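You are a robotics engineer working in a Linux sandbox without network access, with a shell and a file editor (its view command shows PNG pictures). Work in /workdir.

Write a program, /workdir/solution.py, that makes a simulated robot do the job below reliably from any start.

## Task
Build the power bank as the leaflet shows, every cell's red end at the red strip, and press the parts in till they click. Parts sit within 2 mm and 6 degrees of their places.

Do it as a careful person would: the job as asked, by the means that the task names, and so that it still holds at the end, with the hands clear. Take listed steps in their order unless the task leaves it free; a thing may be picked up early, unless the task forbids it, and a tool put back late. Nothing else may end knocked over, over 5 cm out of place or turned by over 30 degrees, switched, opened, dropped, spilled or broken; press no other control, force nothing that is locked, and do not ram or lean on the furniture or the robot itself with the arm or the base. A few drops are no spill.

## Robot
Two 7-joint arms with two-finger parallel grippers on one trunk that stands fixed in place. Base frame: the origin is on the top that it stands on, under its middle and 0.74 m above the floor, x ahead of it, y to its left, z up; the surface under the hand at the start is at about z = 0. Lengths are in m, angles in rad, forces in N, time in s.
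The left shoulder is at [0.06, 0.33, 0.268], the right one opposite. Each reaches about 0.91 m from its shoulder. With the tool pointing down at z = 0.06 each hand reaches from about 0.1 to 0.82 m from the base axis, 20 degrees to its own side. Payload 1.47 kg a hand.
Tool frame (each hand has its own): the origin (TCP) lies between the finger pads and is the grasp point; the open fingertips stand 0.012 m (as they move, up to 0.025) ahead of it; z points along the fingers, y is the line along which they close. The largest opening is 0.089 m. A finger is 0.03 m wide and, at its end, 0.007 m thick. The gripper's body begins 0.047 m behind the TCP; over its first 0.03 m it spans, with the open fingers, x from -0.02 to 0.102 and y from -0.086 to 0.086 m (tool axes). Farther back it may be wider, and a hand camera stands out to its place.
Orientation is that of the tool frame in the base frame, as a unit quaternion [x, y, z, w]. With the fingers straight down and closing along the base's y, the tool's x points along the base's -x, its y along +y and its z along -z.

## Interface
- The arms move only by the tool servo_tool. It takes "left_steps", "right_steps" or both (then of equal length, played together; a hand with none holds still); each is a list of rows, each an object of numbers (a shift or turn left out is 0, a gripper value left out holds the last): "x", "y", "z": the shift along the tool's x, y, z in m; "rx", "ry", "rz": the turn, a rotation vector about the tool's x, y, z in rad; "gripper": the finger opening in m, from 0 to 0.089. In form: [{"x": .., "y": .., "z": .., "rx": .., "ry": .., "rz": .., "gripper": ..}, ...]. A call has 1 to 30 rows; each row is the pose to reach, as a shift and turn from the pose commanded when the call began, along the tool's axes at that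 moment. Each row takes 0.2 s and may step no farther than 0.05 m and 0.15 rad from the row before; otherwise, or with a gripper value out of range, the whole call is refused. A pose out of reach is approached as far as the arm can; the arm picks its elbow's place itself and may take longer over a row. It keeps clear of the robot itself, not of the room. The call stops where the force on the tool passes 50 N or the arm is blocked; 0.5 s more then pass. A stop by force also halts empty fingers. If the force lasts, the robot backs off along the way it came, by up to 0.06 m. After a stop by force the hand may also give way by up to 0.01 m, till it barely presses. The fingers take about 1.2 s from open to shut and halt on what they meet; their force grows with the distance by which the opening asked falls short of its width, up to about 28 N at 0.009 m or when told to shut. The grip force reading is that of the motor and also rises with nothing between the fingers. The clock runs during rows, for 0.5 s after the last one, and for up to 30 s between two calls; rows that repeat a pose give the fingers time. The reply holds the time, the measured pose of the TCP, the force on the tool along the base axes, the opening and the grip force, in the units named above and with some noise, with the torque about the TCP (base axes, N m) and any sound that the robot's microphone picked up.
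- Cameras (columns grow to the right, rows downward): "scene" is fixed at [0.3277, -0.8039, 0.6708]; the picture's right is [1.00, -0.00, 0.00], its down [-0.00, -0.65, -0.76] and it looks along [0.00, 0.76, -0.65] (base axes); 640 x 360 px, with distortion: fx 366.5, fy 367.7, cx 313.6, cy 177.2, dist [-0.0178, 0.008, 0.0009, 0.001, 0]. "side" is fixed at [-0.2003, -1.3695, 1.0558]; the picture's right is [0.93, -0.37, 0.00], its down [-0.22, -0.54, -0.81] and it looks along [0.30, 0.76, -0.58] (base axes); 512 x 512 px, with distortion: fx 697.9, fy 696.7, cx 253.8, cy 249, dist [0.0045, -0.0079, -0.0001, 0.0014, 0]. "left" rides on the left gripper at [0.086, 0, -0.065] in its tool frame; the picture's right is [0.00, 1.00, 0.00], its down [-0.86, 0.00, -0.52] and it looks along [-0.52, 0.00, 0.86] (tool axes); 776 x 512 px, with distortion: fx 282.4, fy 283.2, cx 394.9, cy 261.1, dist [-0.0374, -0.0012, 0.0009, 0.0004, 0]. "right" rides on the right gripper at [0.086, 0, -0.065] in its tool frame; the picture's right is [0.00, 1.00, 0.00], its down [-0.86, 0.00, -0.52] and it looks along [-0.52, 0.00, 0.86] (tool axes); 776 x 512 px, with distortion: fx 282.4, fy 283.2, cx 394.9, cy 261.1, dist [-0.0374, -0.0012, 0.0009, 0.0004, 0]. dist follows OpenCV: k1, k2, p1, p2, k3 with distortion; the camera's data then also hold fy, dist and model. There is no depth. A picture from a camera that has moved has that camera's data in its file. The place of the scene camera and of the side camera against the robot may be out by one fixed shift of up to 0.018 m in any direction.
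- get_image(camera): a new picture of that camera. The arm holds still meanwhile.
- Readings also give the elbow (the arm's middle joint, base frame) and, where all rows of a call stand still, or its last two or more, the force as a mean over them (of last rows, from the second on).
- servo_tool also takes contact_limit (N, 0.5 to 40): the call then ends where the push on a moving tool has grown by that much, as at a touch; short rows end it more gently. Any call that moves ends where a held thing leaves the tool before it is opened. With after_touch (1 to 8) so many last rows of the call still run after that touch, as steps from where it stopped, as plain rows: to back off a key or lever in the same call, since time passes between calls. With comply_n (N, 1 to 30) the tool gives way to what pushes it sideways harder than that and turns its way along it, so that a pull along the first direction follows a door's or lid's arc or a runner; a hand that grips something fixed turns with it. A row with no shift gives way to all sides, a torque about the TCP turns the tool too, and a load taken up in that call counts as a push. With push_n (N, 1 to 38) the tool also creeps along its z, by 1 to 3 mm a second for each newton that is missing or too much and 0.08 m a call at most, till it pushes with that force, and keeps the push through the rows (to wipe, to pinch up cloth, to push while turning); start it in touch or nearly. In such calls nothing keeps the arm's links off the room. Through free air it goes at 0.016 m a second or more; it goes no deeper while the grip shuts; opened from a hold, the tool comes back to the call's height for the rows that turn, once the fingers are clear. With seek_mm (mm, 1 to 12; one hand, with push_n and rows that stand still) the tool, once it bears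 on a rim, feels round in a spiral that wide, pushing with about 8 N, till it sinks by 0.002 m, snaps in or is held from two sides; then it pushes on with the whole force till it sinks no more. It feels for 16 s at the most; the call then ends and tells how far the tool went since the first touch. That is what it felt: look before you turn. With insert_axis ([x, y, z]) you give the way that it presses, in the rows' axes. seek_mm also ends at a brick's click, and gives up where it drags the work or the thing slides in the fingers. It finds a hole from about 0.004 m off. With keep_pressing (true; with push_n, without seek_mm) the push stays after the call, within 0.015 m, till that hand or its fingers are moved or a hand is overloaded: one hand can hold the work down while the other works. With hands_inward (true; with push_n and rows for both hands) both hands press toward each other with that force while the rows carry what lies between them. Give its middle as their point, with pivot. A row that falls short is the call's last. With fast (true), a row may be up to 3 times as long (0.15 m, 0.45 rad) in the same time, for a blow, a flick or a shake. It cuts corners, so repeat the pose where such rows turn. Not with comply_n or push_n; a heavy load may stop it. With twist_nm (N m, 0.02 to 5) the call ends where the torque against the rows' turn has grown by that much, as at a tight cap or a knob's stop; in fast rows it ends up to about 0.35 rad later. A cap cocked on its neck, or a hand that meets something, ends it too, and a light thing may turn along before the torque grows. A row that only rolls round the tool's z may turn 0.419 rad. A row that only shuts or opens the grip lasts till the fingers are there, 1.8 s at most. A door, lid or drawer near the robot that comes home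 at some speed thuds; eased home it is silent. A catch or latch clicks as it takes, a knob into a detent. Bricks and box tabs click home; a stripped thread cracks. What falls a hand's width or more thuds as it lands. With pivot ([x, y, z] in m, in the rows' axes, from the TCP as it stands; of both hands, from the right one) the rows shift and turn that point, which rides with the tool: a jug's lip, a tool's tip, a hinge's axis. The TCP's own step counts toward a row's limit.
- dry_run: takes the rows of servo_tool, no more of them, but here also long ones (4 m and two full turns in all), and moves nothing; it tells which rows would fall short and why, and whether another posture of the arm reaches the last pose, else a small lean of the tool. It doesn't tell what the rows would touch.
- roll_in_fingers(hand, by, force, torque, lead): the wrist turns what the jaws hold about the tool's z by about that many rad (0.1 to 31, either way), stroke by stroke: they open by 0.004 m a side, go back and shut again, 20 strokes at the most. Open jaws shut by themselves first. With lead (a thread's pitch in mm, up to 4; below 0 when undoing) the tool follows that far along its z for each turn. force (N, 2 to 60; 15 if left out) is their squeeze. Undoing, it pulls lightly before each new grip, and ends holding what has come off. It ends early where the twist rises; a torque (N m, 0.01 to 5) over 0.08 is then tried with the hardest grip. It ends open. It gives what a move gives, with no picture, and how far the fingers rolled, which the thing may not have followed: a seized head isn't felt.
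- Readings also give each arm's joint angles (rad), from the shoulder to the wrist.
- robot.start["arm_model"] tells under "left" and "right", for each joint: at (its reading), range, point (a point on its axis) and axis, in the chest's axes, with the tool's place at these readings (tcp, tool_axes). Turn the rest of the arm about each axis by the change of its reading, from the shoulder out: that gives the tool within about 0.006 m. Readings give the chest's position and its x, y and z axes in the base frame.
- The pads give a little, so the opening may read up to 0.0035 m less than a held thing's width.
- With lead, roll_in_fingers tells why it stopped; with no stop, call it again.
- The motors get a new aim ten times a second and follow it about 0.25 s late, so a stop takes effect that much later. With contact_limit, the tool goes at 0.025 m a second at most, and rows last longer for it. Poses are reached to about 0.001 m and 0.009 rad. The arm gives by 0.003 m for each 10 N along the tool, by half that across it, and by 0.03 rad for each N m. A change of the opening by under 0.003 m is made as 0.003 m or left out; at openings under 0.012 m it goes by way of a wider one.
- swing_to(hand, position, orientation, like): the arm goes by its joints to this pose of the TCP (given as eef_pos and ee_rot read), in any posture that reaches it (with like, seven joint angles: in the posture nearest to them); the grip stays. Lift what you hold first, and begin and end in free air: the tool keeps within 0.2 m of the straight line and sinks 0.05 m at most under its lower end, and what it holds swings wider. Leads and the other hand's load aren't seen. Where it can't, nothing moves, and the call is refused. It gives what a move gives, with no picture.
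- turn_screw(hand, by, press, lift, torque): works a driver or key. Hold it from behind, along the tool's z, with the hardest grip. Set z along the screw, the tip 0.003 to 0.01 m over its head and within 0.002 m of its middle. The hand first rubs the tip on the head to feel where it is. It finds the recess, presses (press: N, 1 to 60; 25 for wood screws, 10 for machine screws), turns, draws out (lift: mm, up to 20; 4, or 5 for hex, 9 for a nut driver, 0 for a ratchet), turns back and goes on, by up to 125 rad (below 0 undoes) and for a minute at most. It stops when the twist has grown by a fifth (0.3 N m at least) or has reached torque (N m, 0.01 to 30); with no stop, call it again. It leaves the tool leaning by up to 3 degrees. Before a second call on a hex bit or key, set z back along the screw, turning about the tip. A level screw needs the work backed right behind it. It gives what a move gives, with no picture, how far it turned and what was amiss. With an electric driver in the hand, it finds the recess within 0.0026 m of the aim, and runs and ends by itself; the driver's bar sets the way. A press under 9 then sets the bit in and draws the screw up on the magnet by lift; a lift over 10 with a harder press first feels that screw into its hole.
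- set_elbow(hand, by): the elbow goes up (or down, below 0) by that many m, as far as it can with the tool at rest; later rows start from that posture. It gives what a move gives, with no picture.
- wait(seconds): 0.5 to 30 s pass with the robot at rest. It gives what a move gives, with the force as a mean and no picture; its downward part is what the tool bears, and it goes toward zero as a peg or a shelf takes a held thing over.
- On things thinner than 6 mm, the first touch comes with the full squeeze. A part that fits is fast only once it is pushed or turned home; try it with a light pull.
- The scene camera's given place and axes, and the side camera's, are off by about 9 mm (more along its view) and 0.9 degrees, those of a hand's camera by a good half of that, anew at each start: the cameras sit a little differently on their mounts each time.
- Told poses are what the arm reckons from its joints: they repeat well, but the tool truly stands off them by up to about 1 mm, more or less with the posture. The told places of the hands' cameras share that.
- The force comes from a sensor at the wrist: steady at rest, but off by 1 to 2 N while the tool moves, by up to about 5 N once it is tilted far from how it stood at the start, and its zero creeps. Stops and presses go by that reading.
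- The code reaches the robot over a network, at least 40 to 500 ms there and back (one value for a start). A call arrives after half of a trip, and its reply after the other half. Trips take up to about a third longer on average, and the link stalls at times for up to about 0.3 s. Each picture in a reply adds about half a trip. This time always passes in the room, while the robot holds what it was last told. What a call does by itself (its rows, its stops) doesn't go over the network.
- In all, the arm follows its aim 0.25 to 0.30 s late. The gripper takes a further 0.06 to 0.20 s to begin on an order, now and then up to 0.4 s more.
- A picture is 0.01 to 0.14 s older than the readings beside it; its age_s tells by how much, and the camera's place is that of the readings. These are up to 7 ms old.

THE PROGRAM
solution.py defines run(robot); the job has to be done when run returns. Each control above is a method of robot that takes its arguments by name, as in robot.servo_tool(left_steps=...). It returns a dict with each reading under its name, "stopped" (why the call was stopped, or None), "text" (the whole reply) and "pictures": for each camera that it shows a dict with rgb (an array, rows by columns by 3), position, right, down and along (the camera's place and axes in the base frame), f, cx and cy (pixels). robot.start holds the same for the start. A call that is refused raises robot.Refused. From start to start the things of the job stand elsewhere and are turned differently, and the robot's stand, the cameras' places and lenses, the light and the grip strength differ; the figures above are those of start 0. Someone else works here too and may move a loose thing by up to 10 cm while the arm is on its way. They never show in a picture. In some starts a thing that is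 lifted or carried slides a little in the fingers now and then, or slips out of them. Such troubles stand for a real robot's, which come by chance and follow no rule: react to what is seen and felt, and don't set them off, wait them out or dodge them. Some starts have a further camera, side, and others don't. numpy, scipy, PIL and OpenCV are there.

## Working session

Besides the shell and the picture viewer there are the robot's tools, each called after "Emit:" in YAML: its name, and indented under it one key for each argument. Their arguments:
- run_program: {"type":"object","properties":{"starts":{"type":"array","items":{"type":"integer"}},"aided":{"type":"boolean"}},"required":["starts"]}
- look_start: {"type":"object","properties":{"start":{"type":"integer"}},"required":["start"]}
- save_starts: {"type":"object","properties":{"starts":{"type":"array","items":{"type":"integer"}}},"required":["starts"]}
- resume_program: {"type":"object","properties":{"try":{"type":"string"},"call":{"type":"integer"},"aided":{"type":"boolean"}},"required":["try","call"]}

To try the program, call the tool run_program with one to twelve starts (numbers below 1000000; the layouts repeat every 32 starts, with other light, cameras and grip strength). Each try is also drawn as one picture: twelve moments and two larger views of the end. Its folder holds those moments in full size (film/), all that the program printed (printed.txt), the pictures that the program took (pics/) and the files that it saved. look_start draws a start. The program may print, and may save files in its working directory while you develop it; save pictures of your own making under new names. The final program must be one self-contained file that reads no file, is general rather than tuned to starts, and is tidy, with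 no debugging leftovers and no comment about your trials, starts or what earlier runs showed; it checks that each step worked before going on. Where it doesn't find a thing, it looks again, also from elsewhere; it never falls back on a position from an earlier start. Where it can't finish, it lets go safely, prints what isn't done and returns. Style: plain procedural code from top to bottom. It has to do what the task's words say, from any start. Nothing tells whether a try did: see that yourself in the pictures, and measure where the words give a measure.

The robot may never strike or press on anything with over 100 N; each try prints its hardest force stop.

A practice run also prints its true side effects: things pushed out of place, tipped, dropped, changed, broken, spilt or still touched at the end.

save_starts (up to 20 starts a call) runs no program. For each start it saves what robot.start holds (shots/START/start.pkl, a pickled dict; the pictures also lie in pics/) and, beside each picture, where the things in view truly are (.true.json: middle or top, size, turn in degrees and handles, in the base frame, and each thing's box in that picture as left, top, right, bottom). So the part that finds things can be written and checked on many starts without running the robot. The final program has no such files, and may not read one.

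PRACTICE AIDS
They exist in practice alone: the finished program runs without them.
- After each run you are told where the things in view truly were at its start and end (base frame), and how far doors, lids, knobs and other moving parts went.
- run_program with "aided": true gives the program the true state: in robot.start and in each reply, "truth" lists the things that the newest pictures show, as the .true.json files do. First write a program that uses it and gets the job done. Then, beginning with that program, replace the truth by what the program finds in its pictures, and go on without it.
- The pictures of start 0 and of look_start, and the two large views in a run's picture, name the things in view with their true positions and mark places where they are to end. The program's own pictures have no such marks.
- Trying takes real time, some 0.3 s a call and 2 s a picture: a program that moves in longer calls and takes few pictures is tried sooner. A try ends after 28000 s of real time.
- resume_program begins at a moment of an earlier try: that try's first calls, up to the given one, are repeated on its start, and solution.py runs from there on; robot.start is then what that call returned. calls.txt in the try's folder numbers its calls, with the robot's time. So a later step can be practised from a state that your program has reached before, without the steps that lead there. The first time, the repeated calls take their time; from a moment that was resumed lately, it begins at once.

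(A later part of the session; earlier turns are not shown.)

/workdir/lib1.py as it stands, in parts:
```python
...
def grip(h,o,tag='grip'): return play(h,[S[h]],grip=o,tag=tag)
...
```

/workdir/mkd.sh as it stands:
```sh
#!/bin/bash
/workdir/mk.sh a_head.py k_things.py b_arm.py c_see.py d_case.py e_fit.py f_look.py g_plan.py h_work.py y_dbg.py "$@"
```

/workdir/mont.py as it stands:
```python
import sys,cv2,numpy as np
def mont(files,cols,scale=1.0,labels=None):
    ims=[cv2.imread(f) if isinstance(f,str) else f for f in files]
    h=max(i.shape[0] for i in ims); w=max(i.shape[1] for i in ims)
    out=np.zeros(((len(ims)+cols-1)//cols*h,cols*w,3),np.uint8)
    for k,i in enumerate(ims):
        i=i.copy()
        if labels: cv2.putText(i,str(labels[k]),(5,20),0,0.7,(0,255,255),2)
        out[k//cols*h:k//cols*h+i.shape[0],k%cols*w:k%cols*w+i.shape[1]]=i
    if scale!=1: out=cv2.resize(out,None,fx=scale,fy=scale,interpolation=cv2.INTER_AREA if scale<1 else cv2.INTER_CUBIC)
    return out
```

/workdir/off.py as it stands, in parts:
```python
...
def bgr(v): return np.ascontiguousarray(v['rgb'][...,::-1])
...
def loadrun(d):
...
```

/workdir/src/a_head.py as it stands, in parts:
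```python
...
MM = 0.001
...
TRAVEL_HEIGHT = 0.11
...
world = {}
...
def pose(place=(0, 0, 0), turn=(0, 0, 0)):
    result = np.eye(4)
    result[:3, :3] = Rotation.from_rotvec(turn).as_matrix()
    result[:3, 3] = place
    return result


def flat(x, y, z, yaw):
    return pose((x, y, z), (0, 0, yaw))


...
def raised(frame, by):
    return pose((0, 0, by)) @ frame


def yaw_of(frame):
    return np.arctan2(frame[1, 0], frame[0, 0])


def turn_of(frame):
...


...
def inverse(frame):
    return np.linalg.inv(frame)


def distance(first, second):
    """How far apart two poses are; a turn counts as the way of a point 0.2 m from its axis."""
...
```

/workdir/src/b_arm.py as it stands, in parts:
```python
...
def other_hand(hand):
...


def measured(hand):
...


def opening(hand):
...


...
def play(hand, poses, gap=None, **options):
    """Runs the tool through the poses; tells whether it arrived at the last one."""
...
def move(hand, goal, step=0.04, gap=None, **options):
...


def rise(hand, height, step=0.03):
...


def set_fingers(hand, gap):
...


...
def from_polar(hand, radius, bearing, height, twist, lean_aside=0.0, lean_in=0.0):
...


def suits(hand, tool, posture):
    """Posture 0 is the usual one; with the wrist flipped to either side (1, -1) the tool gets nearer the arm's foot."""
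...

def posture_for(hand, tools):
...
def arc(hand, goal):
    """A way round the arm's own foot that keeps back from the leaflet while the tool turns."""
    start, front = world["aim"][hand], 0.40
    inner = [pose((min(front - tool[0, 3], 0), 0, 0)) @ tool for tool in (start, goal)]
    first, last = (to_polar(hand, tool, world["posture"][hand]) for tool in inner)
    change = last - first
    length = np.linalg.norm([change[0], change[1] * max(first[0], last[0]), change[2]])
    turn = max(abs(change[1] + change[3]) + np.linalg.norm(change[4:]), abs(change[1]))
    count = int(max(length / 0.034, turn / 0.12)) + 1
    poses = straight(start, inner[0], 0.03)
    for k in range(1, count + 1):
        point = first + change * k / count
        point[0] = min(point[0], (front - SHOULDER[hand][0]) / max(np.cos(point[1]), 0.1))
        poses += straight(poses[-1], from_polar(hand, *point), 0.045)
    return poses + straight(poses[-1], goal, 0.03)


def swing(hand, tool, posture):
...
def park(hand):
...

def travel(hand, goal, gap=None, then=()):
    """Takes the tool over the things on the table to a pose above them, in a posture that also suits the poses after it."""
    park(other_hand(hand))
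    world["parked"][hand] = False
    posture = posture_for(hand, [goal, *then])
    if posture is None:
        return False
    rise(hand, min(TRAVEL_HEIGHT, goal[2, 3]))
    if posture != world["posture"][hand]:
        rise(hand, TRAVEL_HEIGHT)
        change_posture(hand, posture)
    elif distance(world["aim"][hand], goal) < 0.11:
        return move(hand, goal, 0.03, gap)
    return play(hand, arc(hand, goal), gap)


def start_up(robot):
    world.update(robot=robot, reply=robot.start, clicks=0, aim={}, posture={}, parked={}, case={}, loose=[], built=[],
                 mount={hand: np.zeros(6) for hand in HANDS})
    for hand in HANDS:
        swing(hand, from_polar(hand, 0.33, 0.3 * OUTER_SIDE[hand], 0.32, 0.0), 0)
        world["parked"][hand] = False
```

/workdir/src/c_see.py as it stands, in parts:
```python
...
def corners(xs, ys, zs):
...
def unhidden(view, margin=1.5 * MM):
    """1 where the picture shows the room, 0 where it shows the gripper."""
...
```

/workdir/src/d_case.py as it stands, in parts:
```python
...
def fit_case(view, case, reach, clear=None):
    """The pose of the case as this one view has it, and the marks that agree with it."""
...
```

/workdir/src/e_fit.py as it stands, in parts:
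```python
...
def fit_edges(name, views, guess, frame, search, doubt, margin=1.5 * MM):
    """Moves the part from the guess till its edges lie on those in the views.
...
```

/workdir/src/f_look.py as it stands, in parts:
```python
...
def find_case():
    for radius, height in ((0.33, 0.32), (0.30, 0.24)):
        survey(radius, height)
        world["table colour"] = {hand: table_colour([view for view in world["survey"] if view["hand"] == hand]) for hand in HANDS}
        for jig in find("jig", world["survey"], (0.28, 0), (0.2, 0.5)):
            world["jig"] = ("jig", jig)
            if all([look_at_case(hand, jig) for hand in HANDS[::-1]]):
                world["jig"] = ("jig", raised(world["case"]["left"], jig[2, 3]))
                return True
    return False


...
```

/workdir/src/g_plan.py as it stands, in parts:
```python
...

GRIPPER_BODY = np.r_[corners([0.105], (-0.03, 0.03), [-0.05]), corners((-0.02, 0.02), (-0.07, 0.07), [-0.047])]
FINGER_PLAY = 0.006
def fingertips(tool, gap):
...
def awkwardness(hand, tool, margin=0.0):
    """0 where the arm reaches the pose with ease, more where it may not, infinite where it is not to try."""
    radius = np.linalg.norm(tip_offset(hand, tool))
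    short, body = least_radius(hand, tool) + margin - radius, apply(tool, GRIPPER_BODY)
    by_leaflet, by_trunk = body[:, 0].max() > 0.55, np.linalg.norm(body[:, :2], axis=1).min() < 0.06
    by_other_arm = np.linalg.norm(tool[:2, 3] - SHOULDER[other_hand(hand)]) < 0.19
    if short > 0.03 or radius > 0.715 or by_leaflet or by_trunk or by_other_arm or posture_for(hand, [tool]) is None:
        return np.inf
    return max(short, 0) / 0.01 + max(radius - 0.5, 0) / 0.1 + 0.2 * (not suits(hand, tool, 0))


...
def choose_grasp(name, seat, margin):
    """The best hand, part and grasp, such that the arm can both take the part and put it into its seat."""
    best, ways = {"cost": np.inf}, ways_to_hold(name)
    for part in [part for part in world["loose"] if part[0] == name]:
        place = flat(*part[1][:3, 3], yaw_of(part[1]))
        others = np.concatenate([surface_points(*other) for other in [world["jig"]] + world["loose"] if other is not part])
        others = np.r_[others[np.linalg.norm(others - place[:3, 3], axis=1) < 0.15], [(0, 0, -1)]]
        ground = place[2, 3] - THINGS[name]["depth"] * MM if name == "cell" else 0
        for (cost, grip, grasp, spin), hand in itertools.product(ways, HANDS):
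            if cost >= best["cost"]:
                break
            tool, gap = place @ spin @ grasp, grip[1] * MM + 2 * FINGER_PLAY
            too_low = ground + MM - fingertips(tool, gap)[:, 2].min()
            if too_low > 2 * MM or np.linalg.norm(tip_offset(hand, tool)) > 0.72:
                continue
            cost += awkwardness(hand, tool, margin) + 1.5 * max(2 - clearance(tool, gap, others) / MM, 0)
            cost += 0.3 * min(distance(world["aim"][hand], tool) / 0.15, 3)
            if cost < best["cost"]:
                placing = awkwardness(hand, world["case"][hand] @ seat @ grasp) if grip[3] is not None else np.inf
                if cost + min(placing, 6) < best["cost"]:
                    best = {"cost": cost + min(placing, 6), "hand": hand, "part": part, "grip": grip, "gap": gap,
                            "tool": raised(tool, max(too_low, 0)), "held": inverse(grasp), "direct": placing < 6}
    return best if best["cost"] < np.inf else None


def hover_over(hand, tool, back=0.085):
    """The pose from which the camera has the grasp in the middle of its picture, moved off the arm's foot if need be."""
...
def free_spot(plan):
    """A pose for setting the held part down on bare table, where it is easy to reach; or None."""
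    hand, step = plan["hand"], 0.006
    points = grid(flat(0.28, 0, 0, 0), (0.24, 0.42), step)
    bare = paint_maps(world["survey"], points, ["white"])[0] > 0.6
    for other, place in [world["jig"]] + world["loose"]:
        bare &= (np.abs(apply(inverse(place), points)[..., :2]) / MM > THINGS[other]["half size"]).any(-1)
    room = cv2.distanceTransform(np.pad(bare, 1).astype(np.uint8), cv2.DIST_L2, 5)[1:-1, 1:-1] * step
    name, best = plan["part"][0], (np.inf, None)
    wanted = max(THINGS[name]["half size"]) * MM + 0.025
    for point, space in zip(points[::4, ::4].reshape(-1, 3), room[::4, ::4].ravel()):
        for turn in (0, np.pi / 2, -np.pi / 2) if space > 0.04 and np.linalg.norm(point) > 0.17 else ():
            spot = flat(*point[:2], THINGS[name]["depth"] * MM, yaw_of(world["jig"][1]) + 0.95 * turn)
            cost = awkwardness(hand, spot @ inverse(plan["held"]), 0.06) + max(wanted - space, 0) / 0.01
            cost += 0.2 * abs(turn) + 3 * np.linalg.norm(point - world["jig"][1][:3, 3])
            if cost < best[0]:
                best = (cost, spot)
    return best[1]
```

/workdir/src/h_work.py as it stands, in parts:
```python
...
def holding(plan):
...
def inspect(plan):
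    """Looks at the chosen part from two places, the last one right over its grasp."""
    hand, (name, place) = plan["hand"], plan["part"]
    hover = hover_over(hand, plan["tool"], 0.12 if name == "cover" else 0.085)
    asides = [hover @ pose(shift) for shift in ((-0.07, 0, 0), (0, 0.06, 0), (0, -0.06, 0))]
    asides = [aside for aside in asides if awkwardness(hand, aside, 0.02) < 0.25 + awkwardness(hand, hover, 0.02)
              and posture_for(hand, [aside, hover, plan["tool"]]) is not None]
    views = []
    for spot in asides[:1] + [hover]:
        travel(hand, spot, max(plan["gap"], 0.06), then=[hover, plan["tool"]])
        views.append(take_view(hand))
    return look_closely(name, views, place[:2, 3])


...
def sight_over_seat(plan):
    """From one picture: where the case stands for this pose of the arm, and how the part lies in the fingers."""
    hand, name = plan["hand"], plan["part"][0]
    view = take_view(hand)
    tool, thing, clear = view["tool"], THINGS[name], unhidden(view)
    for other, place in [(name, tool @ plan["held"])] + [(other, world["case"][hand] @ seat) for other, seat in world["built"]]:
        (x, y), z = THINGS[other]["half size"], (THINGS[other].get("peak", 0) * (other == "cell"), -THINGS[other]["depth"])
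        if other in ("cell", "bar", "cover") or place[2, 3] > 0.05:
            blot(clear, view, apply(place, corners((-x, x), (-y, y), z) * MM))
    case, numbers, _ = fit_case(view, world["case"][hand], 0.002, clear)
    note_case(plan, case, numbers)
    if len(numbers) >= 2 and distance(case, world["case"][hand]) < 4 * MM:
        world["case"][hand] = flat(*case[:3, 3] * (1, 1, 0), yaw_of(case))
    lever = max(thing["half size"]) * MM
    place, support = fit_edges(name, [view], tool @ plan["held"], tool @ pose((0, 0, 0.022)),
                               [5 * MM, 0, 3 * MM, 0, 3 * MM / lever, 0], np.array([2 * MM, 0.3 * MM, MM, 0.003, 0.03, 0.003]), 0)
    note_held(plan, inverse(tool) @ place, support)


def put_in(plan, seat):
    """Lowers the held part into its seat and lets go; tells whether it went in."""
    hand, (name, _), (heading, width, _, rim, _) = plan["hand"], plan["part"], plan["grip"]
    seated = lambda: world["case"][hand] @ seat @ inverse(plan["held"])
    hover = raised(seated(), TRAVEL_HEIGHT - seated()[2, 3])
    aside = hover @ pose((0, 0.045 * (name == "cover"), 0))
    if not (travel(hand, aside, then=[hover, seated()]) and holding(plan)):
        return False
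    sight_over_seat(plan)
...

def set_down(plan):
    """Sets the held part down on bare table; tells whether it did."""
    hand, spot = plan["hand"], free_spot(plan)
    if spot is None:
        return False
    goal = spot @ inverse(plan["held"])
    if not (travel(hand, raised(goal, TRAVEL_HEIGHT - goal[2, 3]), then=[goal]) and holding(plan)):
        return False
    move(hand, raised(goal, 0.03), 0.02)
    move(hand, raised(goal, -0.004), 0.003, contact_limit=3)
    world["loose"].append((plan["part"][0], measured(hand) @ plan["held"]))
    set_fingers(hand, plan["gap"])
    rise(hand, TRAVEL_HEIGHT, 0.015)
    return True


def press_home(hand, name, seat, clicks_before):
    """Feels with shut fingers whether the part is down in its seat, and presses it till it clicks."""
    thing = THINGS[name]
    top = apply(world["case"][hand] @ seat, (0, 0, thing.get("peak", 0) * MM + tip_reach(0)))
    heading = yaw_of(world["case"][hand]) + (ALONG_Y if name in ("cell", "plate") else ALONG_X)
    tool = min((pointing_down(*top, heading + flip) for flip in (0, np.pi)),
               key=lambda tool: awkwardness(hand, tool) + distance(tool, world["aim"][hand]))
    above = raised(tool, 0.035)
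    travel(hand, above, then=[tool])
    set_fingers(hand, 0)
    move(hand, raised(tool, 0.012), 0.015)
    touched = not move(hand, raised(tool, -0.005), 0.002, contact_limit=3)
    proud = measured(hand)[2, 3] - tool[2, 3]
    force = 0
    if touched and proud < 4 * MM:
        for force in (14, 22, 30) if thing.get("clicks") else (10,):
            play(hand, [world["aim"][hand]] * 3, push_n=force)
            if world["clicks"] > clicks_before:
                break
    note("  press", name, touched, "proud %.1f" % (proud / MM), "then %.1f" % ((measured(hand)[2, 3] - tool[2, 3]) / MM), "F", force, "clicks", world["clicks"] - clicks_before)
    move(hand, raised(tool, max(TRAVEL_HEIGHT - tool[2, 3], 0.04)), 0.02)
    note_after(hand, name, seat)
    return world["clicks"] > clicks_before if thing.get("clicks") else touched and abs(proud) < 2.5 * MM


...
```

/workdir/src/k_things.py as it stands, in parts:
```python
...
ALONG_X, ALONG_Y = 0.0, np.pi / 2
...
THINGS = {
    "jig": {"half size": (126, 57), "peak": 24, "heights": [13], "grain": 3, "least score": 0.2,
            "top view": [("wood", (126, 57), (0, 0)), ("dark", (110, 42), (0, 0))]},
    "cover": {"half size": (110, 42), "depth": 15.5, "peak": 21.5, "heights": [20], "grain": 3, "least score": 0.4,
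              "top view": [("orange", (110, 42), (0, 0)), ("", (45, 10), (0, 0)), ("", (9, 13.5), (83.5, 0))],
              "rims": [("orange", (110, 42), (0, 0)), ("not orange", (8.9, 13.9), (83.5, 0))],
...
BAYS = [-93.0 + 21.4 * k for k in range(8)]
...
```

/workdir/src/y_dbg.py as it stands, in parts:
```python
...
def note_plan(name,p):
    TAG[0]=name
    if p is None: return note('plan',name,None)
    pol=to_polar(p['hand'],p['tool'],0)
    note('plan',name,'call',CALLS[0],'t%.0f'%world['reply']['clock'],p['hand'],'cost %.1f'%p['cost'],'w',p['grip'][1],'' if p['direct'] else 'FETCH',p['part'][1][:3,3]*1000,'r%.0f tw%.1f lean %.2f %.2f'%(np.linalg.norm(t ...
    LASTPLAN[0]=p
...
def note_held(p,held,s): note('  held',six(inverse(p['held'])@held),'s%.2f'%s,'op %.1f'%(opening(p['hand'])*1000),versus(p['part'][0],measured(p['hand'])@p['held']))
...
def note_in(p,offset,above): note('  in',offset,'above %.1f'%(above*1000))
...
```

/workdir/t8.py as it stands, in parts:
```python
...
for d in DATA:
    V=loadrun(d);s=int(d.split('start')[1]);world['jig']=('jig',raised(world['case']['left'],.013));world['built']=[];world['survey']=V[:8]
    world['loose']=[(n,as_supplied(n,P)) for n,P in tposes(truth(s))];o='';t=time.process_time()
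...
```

```bash
cd /workdir; sed -n '/plan red strip call 47/,/in (1.3/p' runs/021_start7/log.txt | cut -c1-200; ls runs/021_start7/pics | tail -4; python3 - <<'E'
from off import *
V=loadrun('runs/021_start7');v=V[20]
i=bgr(v);c=v['case']['left']
cv2.imwrite('v/m1.png',cv2.resize(np.clip(i[60:460,230:560].astype(int)*1.6,0,255).astype(np.uint8),None,fx=3,fy=3,interpolation=cv2.INTER_CUBIC))
E
```

```text
plan red strip call 47 t129 left cost 0.2 w 4  [477.  272.6  21.8] r421 tw1.7 lean 0.00 0.00
 mv 49 l t131 at [475.7 272.  125. ] miss [-0.2 -0.1  0.2  0.3  2.5  2.3] F [ 0.3  0.1 -0.2] op 15.7   
 mv 50 l t132 at [476.7 272.   70.2] miss [-0.3 -0.6 -0.5 -0.   2.8  0.8] F [ 0.3  0.3 -0.2] op 15.7   
 mv 51 l t134 at [476.9 272.7  40.6] miss [-0.1  0.1 -0.1 -0.   2.8  0.8] F [ 0.1  0.1 -0.1] op 15.7 {'contact_limit': 5}  
 mv 52 l t136 at [476.7 272.6  41.3] miss [-0.3  0.   0.6 -0.   2.3  0.6] F [-0.4 -0.1 -0.1] op 4.0   
 mv 53 l t138 at [476.8 272.7  70.7] miss [-0.1  0.1 -0.1 -0.   1.8  0.5] F [ 0.  -0.1 -0.3] op 4.0   
 mv 54 l t139 at [477.4 272.9 115.9] miss [ 0.4  0.3  0.2  0.  -2.8 -0.6] F [ 0.3 -0.1 -0.2] op 4.0   
 mv 55 l t142 at [355.5  -1.6 109.5] miss [-0.3 -0.6 -0.5 -4.2 -1.4 -4.3] F [ 0.2 -0.1 -0.3] op 4.0   
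 view 20 left red strip
  case 13 [-0.  0.  0.  0.] view 20
  held [ 0.3  0.2 -0.  -0.   0.9 -0.4] s0.92 op 4.0 true [ 1.2 -0.5 -1.2] -0 tilt 1
 mv 57 l t143 at [355.6  -1.3 109.6] miss [-0.1 -0.4 -0.4 -1.4 -1.4 -2. ] F [ 0.1 -0.1 -0.3] op 4.0   
 mv 58 l t144 at [356.   -1.1  76.2] miss [ 0.3 -0.2  0.4 -4.2 -1.4 -2. ] F [ 0.2  0.1 -0.2] op 4.0   
 mv 59 l t146 at [355.9  -1.   66.6] miss [ 0.2 -0.1 10.8  2.8 -2.8 -2. ] F [-0.1  0.2 -0.3] op 4.0 {'contact_limit': 4} STOP 
  in (0, 0) above 10.8
 mv 60 l t147 at [355.2  -0.9  78.5] miss [-0.6  0.   0.7  2.3 -2.3 -1.6] F [ 0.2  0.1 -0.5] op 4.0   
 mv 61 l t148 at [354.9   0.3  76.1] miss [-0.9 -0.1  0.3  2.8 -2.8 -2. ] F [ 0.2  0.  -0.3] op 4.0   
 mv 62 l t150 at [355.5   0.3  62.4] miss [-0.3 -0.1  6.6 -1.4 -1.4  0.9] F [ 0.4 -0.8 -0.6] op 4.0 {'contact_limit': 4} STOP 
  in (1.3, 0) above 6.6
060_left.json
060_left.png
071_left.json
071_left.png
```

View /workdir/v/m1.png

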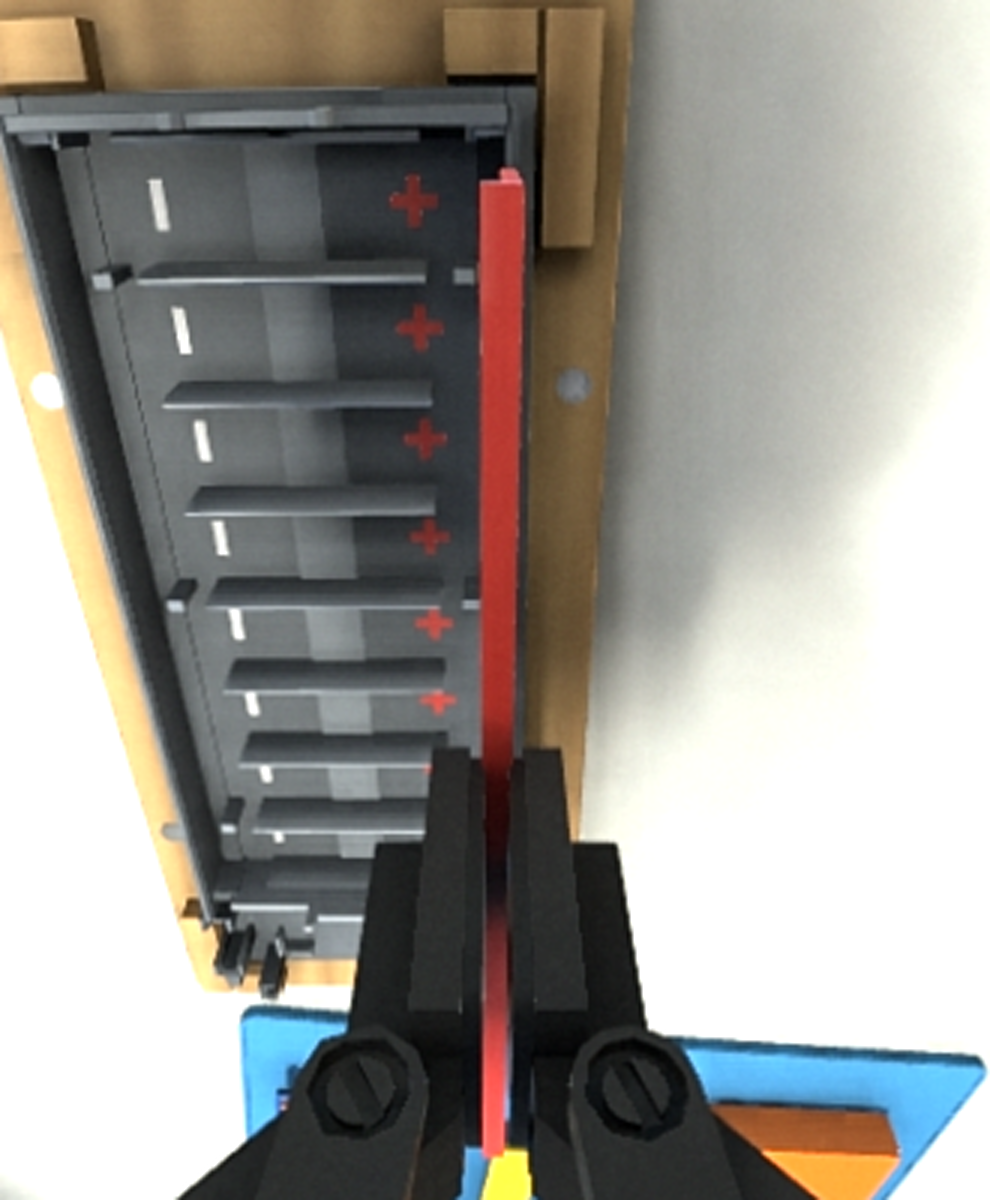

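```bash
cd /workdir; python3 - <<'E'
from off import *
np.set_printoptions(precision=2)
V=loadrun('runs/021_start7');v=V[20];c=v['case']['left']
for reach in (.002,.003,.006):
    for d in (np.eye(4),flat(.001,0,0,0)):
        f,n,px=fit_case(v,c@d,reach);e=inverse(c)@f;print(reach,len(n),e[:3,3]*1000,np.degrees(turn_of(e)))
print(world['mount'])
E
tail -3 runs/021_start7/calls.txt | cut -c1-300
cat > src/t_sw.py <<'E'
def run(robot):
    world.update(robot=robot, reply=robot.start, clicks=0, aim={}, posture={}, parked={})
    h='left';world['aim'][h]=measured(h);world['posture'][h]=0
    for (r,b,z,l) in ((.40,.7,.30,-.5),(.45,.7,.30,-.5),(.45,.7,.35,-.8),(.45,1.2,.3,-.3),(.38,1.2,.35,-.8)):
        for p in (1,-1):
            st=from_polar(h,r,b,z,0,lean_in=l);play(h,arc(h,st));o=[]
            for q in (p,0):
                try: swing(h,st,q);o.append('ok')
                except robot.Refused as e: o.append('no');break
            print(r,b,z,l,p,o,world['reply']['clock'],opening(h))
E
./mkd.sh t_sw.py
```

```text
0.002 13 [-0.01  0.    0.03] [-0.   -0.01  0.03]
0.002 13 [-0.01 -0.    0.02] [-0.   -0.01  0.03]
0.003 13 [-0.01  0.    0.05] [-0.01 -0.02  0.03]
0.003 13 [-0.01 -0.    0.03] [-0.   -0.02  0.03]
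0.006 13 [0.01 0.   0.07] [-0.02 -0.07  0.03]
0.006 13 [ 0.01 -0.    0.05] [-0.02 -0.07  0.03]
{'left': array([-0., -0., -0., -0.,  0.,  0.]), 'right': array([ 0.01, -0.  , -0.  ,  0.  , -0.  , -0.  ])}
84 176.4 s servo_tool
85 177.6 s servo_tool
86 183.1 s servo_tool
1086 ../solution.py
```

Emit:
resume_program:
  try: "runs/021_start7"
  call: 85

```text
start 7: the program ran to its end; ended at 198 s after 20 calls; force stops 0; side effects: pb plus is still touched; picture: runs/022_start7/film.png
truly, at the start (base frame, m): red contact strip middle [0.476, 0.271, 0.013], turned -90.0 degrees; white contact strip middle [0.436, 0.271, 0.013], turned -90.0 degrees; orange port plate middle [0.281, -0.428, 0.014], turned -98.0 degrees; white torch lens middle [0.288, -0.323, 0.014], turned -98.0 degrees; purple key panel middle [0.281, -0.374, 0.014], turned -98.0 degrees; green round cell middle [0.212, 0.328, 0.009], turned 63.0 degrees; green round cell middle [0.222, 0.299, 0.011], turned -98.0 degrees; green round cell middle [0.334, 0.295, 0.016], turned -109.0 degrees; green round cell middle [0.397, 0.253, 0.013], turned -172.0 degrees; green round cell middle [0.318, 0.253, 0.014], turned 90.0 degrees; green round cell middle [0.292, 0.173, 0.015], turned -116.0 degrees; green round cell middle [0.203, 0.197, 0.009], turned 123.0 degrees; green round cell middle [0.228, 0.065, 0.009], turned -59.0 degrees; blue socket board middle [0.303, -0.219, 0.02], turned -98.0 degrees; charge display middle [0.295, -0.273, 0.014], turned -98.0 degrees; yellow cell bar middle [0.352, -0.327, 0.016], turned -98.0 degrees
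truly, at the end (base frame, m): red contact strip middle [0.205, 0.702, 0.329], turned -111.0 degrees; white contact strip middle [0.436, 0.271, 0.013], turned -90.0 degrees; orange port plate middle [0.281, -0.428, 0.014], turned -98.0 degrees; white torch lens middle [0.288, -0.323, 0.014], turned -98.0 degrees; purple key panel middle [0.281, -0.374, 0.014], turned -98.0 degrees; green round cell middle [0.212, 0.328, 0.009], turned 63.0 degrees; green round cell middle [0.222, 0.299, 0.011], turned -98.0 degrees; green round cell middle [0.334, 0.295, 0.016], turned -109.0 degrees; green round cell middle [0.398, 0.253, 0.013], turned -172.0 degrees; green round cell middle [0.318, 0.253, 0.014], turned 90.0 degrees; green round cell middle [0.292, 0.173, 0.015], turned -116.0 degrees; green round cell middle [0.203, 0.197, 0.009], turned 123.0 degrees; green round cell middle [0.228, 0.065, 0.009], turned -59.0 degrees; blue socket board middle [0.303, -0.219, 0.02], turned -98.0 degrees; charge display middle [0.295, -0.273, 0.014], turned -98.0 degrees; yellow cell bar middle [0.352, -0.327, 0.016], turned -98.0 degrees
0.4 0.7 0.3 -0.5 1 ['no'] 183.0 0.004
0.4 0.7 0.3 -0.5 -1 ['no'] 184.4 0.004
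0.45 0.7 0.3 -0.5 1 ['no'] 185.9 0.004
0.45 0.7 0.3 -0.5 -1 ['no'] 187.3 0.004
0.45 0.7 0.35 -0.8 1 ['no'] 189.0 0.004
0.45 0.7 0.35 -0.8 -1 ['no'] 190.4 0.004
0.45 1.2 0.3 -0.3 1 ['no'] 193.3 0.004
0.45 1.2 0.3 -0.3 -1 ['no'] 194.6 0.004
0.38 1.2 0.35 -0.8 1 ['no'] 196.8 0.004
0.38 1.2 0.35 -0.8 -1 ['no'] 198.1 0.004
```

```bash
cd /workdir; python3 - <<'E'
def sub(f,a,b):
    s=open('src/'+f).read();assert a in s,(f,a);open('src/'+f,'w').write(s.replace(a,b))
sub('b_arm.py','start, front = world["aim"][hand], 0.40','start, front = world["aim"][hand], world["front"]')
sub('b_arm.py','built=[],\n','built=[], front=0.40,\n')
s=open('src/b_arm.py').read();a=s.index('def travel(');b=s.index('    rise(hand, min(TRAVEL_HEIGHT, goal')
s=s[:a]+'''def travel(hand, goal, gap=None, posture=None):
    """Takes the tool over the things on the table to a pose above them. Only an empty hand can change its posture."""
    park(other_hand(hand))
    world["parked"][hand] = False
    if posture is None:
        posture = posture_for(hand, [goal]) or 0
'''+s[b:]
open('src/b_arm.py','w').write(s)
sub('f_look.py','''            world["jig"] = ("jig", jig)
''','''            world["front"] = jig[0, 3] + 0.08
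''')
sub('g_plan.py','''GRIPPER_BODY = np.r_[corners([0.105], (-0.03, 0.03), [-0.05]), corners((-0.02, 0.02), (-0.07, 0.07), [-0.047])]''','''GRIPPER_BODY = np.r_[corners([0.105], (-0.03, 0.03), [-0.05]), corners((-0.02, 0.02), (-0.065, 0.065), [-0.047])]''')
sub('g_plan.py','''    by_leaflet, by_trunk = body[:, 0].max() > 0.55, np.linalg.norm(body[:, :2], axis=1).min() < 0.06
''','''    by_trunk = np.linalg.norm(body[:, :2], axis=1).min() < 0.06
''')
sub('g_plan.py','or by_leaflet or by_trunk','or by_trunk')
sub('g_plan.py','''    return max(short, 0) / 0.01 + max(radius - 0.5, 0) / 0.1 + 0.2 * (not suits(hand, tool, 0))''','''    into_leaflet = (body[:, 0] - 0.4 * body[:, 2]).max() - world["front"] - 0.11
    return max(short, 0) / 0.01 + max(radius - 0.5, 0) / 0.1 + max(into_leaflet, 0) / 0.005 + 0.2 * (not suits(hand, tool, 0))''')
sub('g_plan.py','''            if cost < best["cost"]:
                placing = awkwardness(hand, world["case"][hand] @ seat @ grasp) if grip[3] is not None else np.inf
                if cost + min(placing, 6) < best["cost"]:
                    best = {"cost": cost + min(placing, 6), "hand": hand, "part": part, "grip": grip, "gap": gap,
                            "tool": raised(tool, max(too_low, 0)), "held": inverse(grasp), "direct": placing < 6}
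''','''            if cost >= best["cost"]:
                continue
            poses = [tool, hover_over(hand, tool), world["case"][hand] @ seat @ grasp]
            direct = grip[3] is not None and posture_for(hand, poses) is not None and awkwardness(hand, poses[2]) < 6
            cost += awkwardness(hand, poses[2]) if direct else 6
            posture = posture_for(hand, poses if direct else poses[:2])
            if cost < best["cost"] and posture is not None:
                best = {"cost": cost, "hand": hand, "posture": posture, "part": part, "grip": grip, "gap": gap, "direct": direct,
                        "tool": raised(tool, max(too_low, 0)), "held": inverse(grasp),
                        "hover": hover_over(hand, tool, 0.12 if name == "cover" else 0.085)}
''')
sub('g_plan.py','''            if cost < best[0]:
''','''            if cost < best[0] and suits(hand, spot @ inverse(plan["held"]), plan["posture"]):
''')
sub('h_work.py','''    hand, (name, place) = plan["hand"], plan["part"]
    hover = hover_over(hand, plan["tool"], 0.12 if name == "cover" else 0.085)
''','''    hand, hover, (name, place) = plan["hand"], plan["hover"], plan["part"]
''')
sub('h_work.py','''              and posture_for(hand, [aside, hover, plan["tool"]]) is not None]''','''              and suits(hand, aside, plan["posture"])]''')
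sub('h_work.py','then=[hover, plan["tool"]])','plan["posture"])')
sub('h_work.py','''    lever = max(thing["half size"]) * MM
    place, support = fit_edges(name, [view], tool @ plan["held"], tool @ pose((0, 0, 0.022)),
                               [5 * MM, 0, 3 * MM, 0, 3 * MM / lever, 0], np.array([2 * MM, 0.3 * MM, MM, 0.003, 0.03, 0.003]), 0)
    note_held(plan, inverse(tool) @ place, support)
''','''    pitch = 1e-5 if name == "cell" and plan["grip"][0] == ALONG_X else 0.04
    search, doubt = [5 * MM, 0, 3 * MM, 0, 1.5 * pitch, 0], np.array([2 * MM, 0.4 * MM, MM, 0.004, pitch, 0.006])
    place, support = fit_edges(name, [view], tool @ plan["held"], tool @ pose((0, 0, 0.022)), search, doubt, 0)
    note_held(plan, inverse(tool) @ place, support)
    if support > 0.6:
        plan["held"] = inverse(tool) @ place
''')
sub('h_work.py','tool, thing, clear = view["tool"], THINGS[name], unhidden(view)','tool, clear = view["tool"], unhidden(view)')
s=open('src/h_work.py').read();a=s.index('def put_in(');b=s.index('def set_down(')
s=s[:a]+'''def feel_way_in(plan, entry, goal):
    """Lowers the part gently; where it meets something, tries again a little aside of the place where it got deepest."""
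    hand = plan["hand"]
    pattern = [(0, 0.7), (0, -0.7), (0.9, 0), (-0.9, 0), (0, 1.4), (0, -1.4), (1.8, 0), (-1.8, 0)]
    offsets, least = [np.zeros(2)], np.inf
    while offsets:
        offset = offsets.pop(0)
        shift = pose(flat(0, 0, 0, yaw_of(goal))[:3, :2] @ offset * MM)
        if not (move(hand, shift @ entry, 0.015) and holding(plan)):
            return False
        move(hand, shift @ goal, 0.002, contact_limit=4)
        above = measured(hand)[2, 3] - goal[2, 3]
        note_in(plan, offset, above)
        if above < 2.8 * MM:
            return True
        if above < least - 3 * MM:
            offsets, least = list(offset + pattern), above
        rise(hand, entry[2, 3] + 0.002, 0.008)
    return False


def put_in(plan, seat):
    """Takes the held part to its seat, lowers it and lets go; tells whether it went in."""
    hand, (name, _), (heading, width, _, rim, _) = plan["hand"], plan["part"], plan["grip"]
    gap = width * MM + (0.007 if name in ("board", "display") else 0.01)
    if name == "cell" and heading == ALONG_Y and not BAYS[0] + 10 < seat[0, 3] / MM < BAYS[-1] - 10:
        rim += 3.5
    seated = world["case"][hand] @ seat @ inverse(plan["held"])
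    hover = raised(seated, TRAVEL_HEIGHT - seated[2, 3]) @ pose((0, 0.045 * (name == "cover"), 0))
    for _ in range(3):
        if not (travel(hand, hover, posture=plan["posture"]) and holding(plan)):
            return False
        sight_over_seat(plan)
        seated = world["case"][hand] @ seat @ inverse(plan["held"])
        goal = raised(seated, max(rim * MM - fingertips(seated, gap)[:, 2].min(), 0.5 * MM))
        entry = raised(seated, (40 + THINGS[name]["depth"]) * MM - seat[2, 3])
        entry = raised(entry, max(goal[2, 3] + 4 * MM - entry[2, 3], 0))
        if move(hand, raised(entry, TRAVEL_HEIGHT - entry[2, 3]), 0.02) and feel_way_in(plan, entry, goal):
            set_fingers(hand, gap)
            rise(hand, entry[2, 3] + 0.012, 0.008)
            return True
    return False


'''+s[b:]
open('src/h_work.py','w').write(s)
sub('h_work.py','TRAVEL_HEIGHT - goal[2, 3]), then=[goal])','TRAVEL_HEIGHT - goal[2, 3]), posture=plan["posture"])')
sub('h_work.py','travel(hand, above, then=[tool])','travel(hand, above)')
sub('h_work.py','''        hover = hover_over(hand, plan["tool"], 0.12 if name == "cover" else 0.085)
        if not inspected or distance(hover, world["aim"][hand]) > 0.035 or not suits(hand, plan["tool"], world["posture"][hand]):''','''        if not inspected or distance(plan["hover"], world["aim"][hand]) > 0.035 or plan["posture"] != world["posture"][hand]:''')
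sub('y_dbg.py',"'' if p['direct'] else 'FETCH'","'p%d'%p['posture'],'' if p['direct'] else 'FETCH'")
E
sed -i "s/world\['built'\]=\[\];/world['built']=[];world['front']=world['jig'][1][0,3]+.08;/" t8.py; export OMP_NUM_THREADS=1 OPENBLAS_NUM_THREADS=1; python3 t8.py; ./mkd.sh
```

```text
26 1s  [plate r 3.0 w3 r137 l0.38] [lens r 3.2 w20 r133 l0.26] [key r 3.4 w20 r121 l0.28] [cell l 2.7 w18 r131 l0.27]
0 1s  [cell l 2.8 w18 r137 l0.28]
1 1s  [cell l 1.8 w18 r166 l0.00]
13 1s  [cell l 3.0 w65 r113 l0.40]
15 1s  [display r 2.5 w28 r143 l0.14] [plate r 2.4 w3 r161 l0.24] [lens r 3.2 w20 r129 l0.28] [key r 4.3 w4 r132 l0.13] [cell l 2.0 w18 r152 l0.14]
20 1s  [red strip r 1.7 w4 r584 l0.00] [cell r 1.7 w65 r163 l0.00]
23 1s  [white strip l 2.0 w4 r434 l0.00] [cell l 2.1 w65 r234 l0.00] [cell r 2.5 w65 r148 l0.11]
24 1s  [red strip l 4.1 w4 r506 l0.00] [cell l 3.0 w18 r126 l0.27] [cell l 3.4 w65 r142 l0.00]
30 3s  [board r 3.4 w39 r142 l0.00] [display r 2.9 w28 r147 l0.00] [cell l 8.8 w18 r127 l0.27 F[ 184. -108.]] [cell l 8.6 w65 r125 l0.24 F[ 112. -132.]]
5 1s  [red strip l 2.0 w4 r395 l0.00] [cell l 3.0 w65 r112 l0.39]
8 1s 
9 6s  [cell l 6.9 w65 r171 l0.00 F[400.  12.]] [cell l 7.8 w65 r153 l0.09 F[ 112. -132.]]
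1093 ../solution.py
```

Emit:
run_program:
  starts: [7]
  aided: true

```text
start 7: the program ran to its end; ended at 1005 s after 576 calls; force stops 0; side effects: none; picture: runs/023_start7/film.png
truly, at the start (base frame, m): red contact strip middle [0.476, 0.271, 0.013], turned -90.0 degrees; white contact strip middle [0.436, 0.271, 0.013], turned -90.0 degrees; orange port plate middle [0.281, -0.428, 0.014], turned -98.0 degrees; white torch lens middle [0.288, -0.323, 0.014], turned -98.0 degrees; purple key panel middle [0.281, -0.374, 0.014], turned -98.0 degrees; green round cell middle [0.212, 0.328, 0.009], turned 63.0 degrees; green round cell middle [0.222, 0.299, 0.011], turned -98.0 degrees; green round cell middle [0.334, 0.295, 0.016], turned -109.0 degrees; green round cell middle [0.397, 0.253, 0.013], turned -172.0 degrees; green round cell middle [0.318, 0.253, 0.014], turned 90.0 degrees; green round cell middle [0.292, 0.173, 0.015], turned -116.0 degrees; green round cell middle [0.203, 0.197, 0.009], turned 123.0 degrees; green round cell middle [0.228, 0.065, 0.009], turned -59.0 degrees; blue socket board middle [0.303, -0.219, 0.02], turned -98.0 degrees; charge display middle [0.295, -0.273, 0.014], turned -98.0 degrees; yellow cell bar middle [0.352, -0.327, 0.016], turned -98.0 degrees
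truly, at the end (base frame, m): red contact strip middle [0.356, -0.001, 0.024], turned -90.0 degrees; white contact strip middle [0.285, -0.002, 0.024], turned -90.0 degrees; orange port plate middle [0.32, -0.125, 0.025], turned -90.0 degrees; white torch lens middle [0.283, -0.106, 0.025], turned -90.0 degrees; purple key panel middle [0.358, -0.106, 0.025], turned -90.0 degrees; green round cell middle [0.32, -0.077, 0.024], turned 90.0 degrees; green round cell middle [0.32, -0.055, 0.024], turned -90.0 degrees; green round cell middle [0.32, 0.03, 0.024], turned -90.0 degrees; green round cell middle [0.32, 0.052, 0.024], turned -90.0 degrees; green round cell middle [0.32, 0.009, 0.024], turned -90.0 degrees; green round cell middle [0.32, 0.073, 0.024], turned -90.0 degrees; green round cell middle [0.32, -0.012, 0.024], turned -90.0 degrees; green round cell middle [0.32, -0.034, 0.024], turned -90.0 degrees; blue socket board middle [0.32, -0.106, 0.021], turned -90.0 degrees; charge display middle [0.32, -0.104, 0.028], turned -90.0 degrees; yellow cell bar middle [0.32, -0.001, 0.035], turned -90.0 degrees
```

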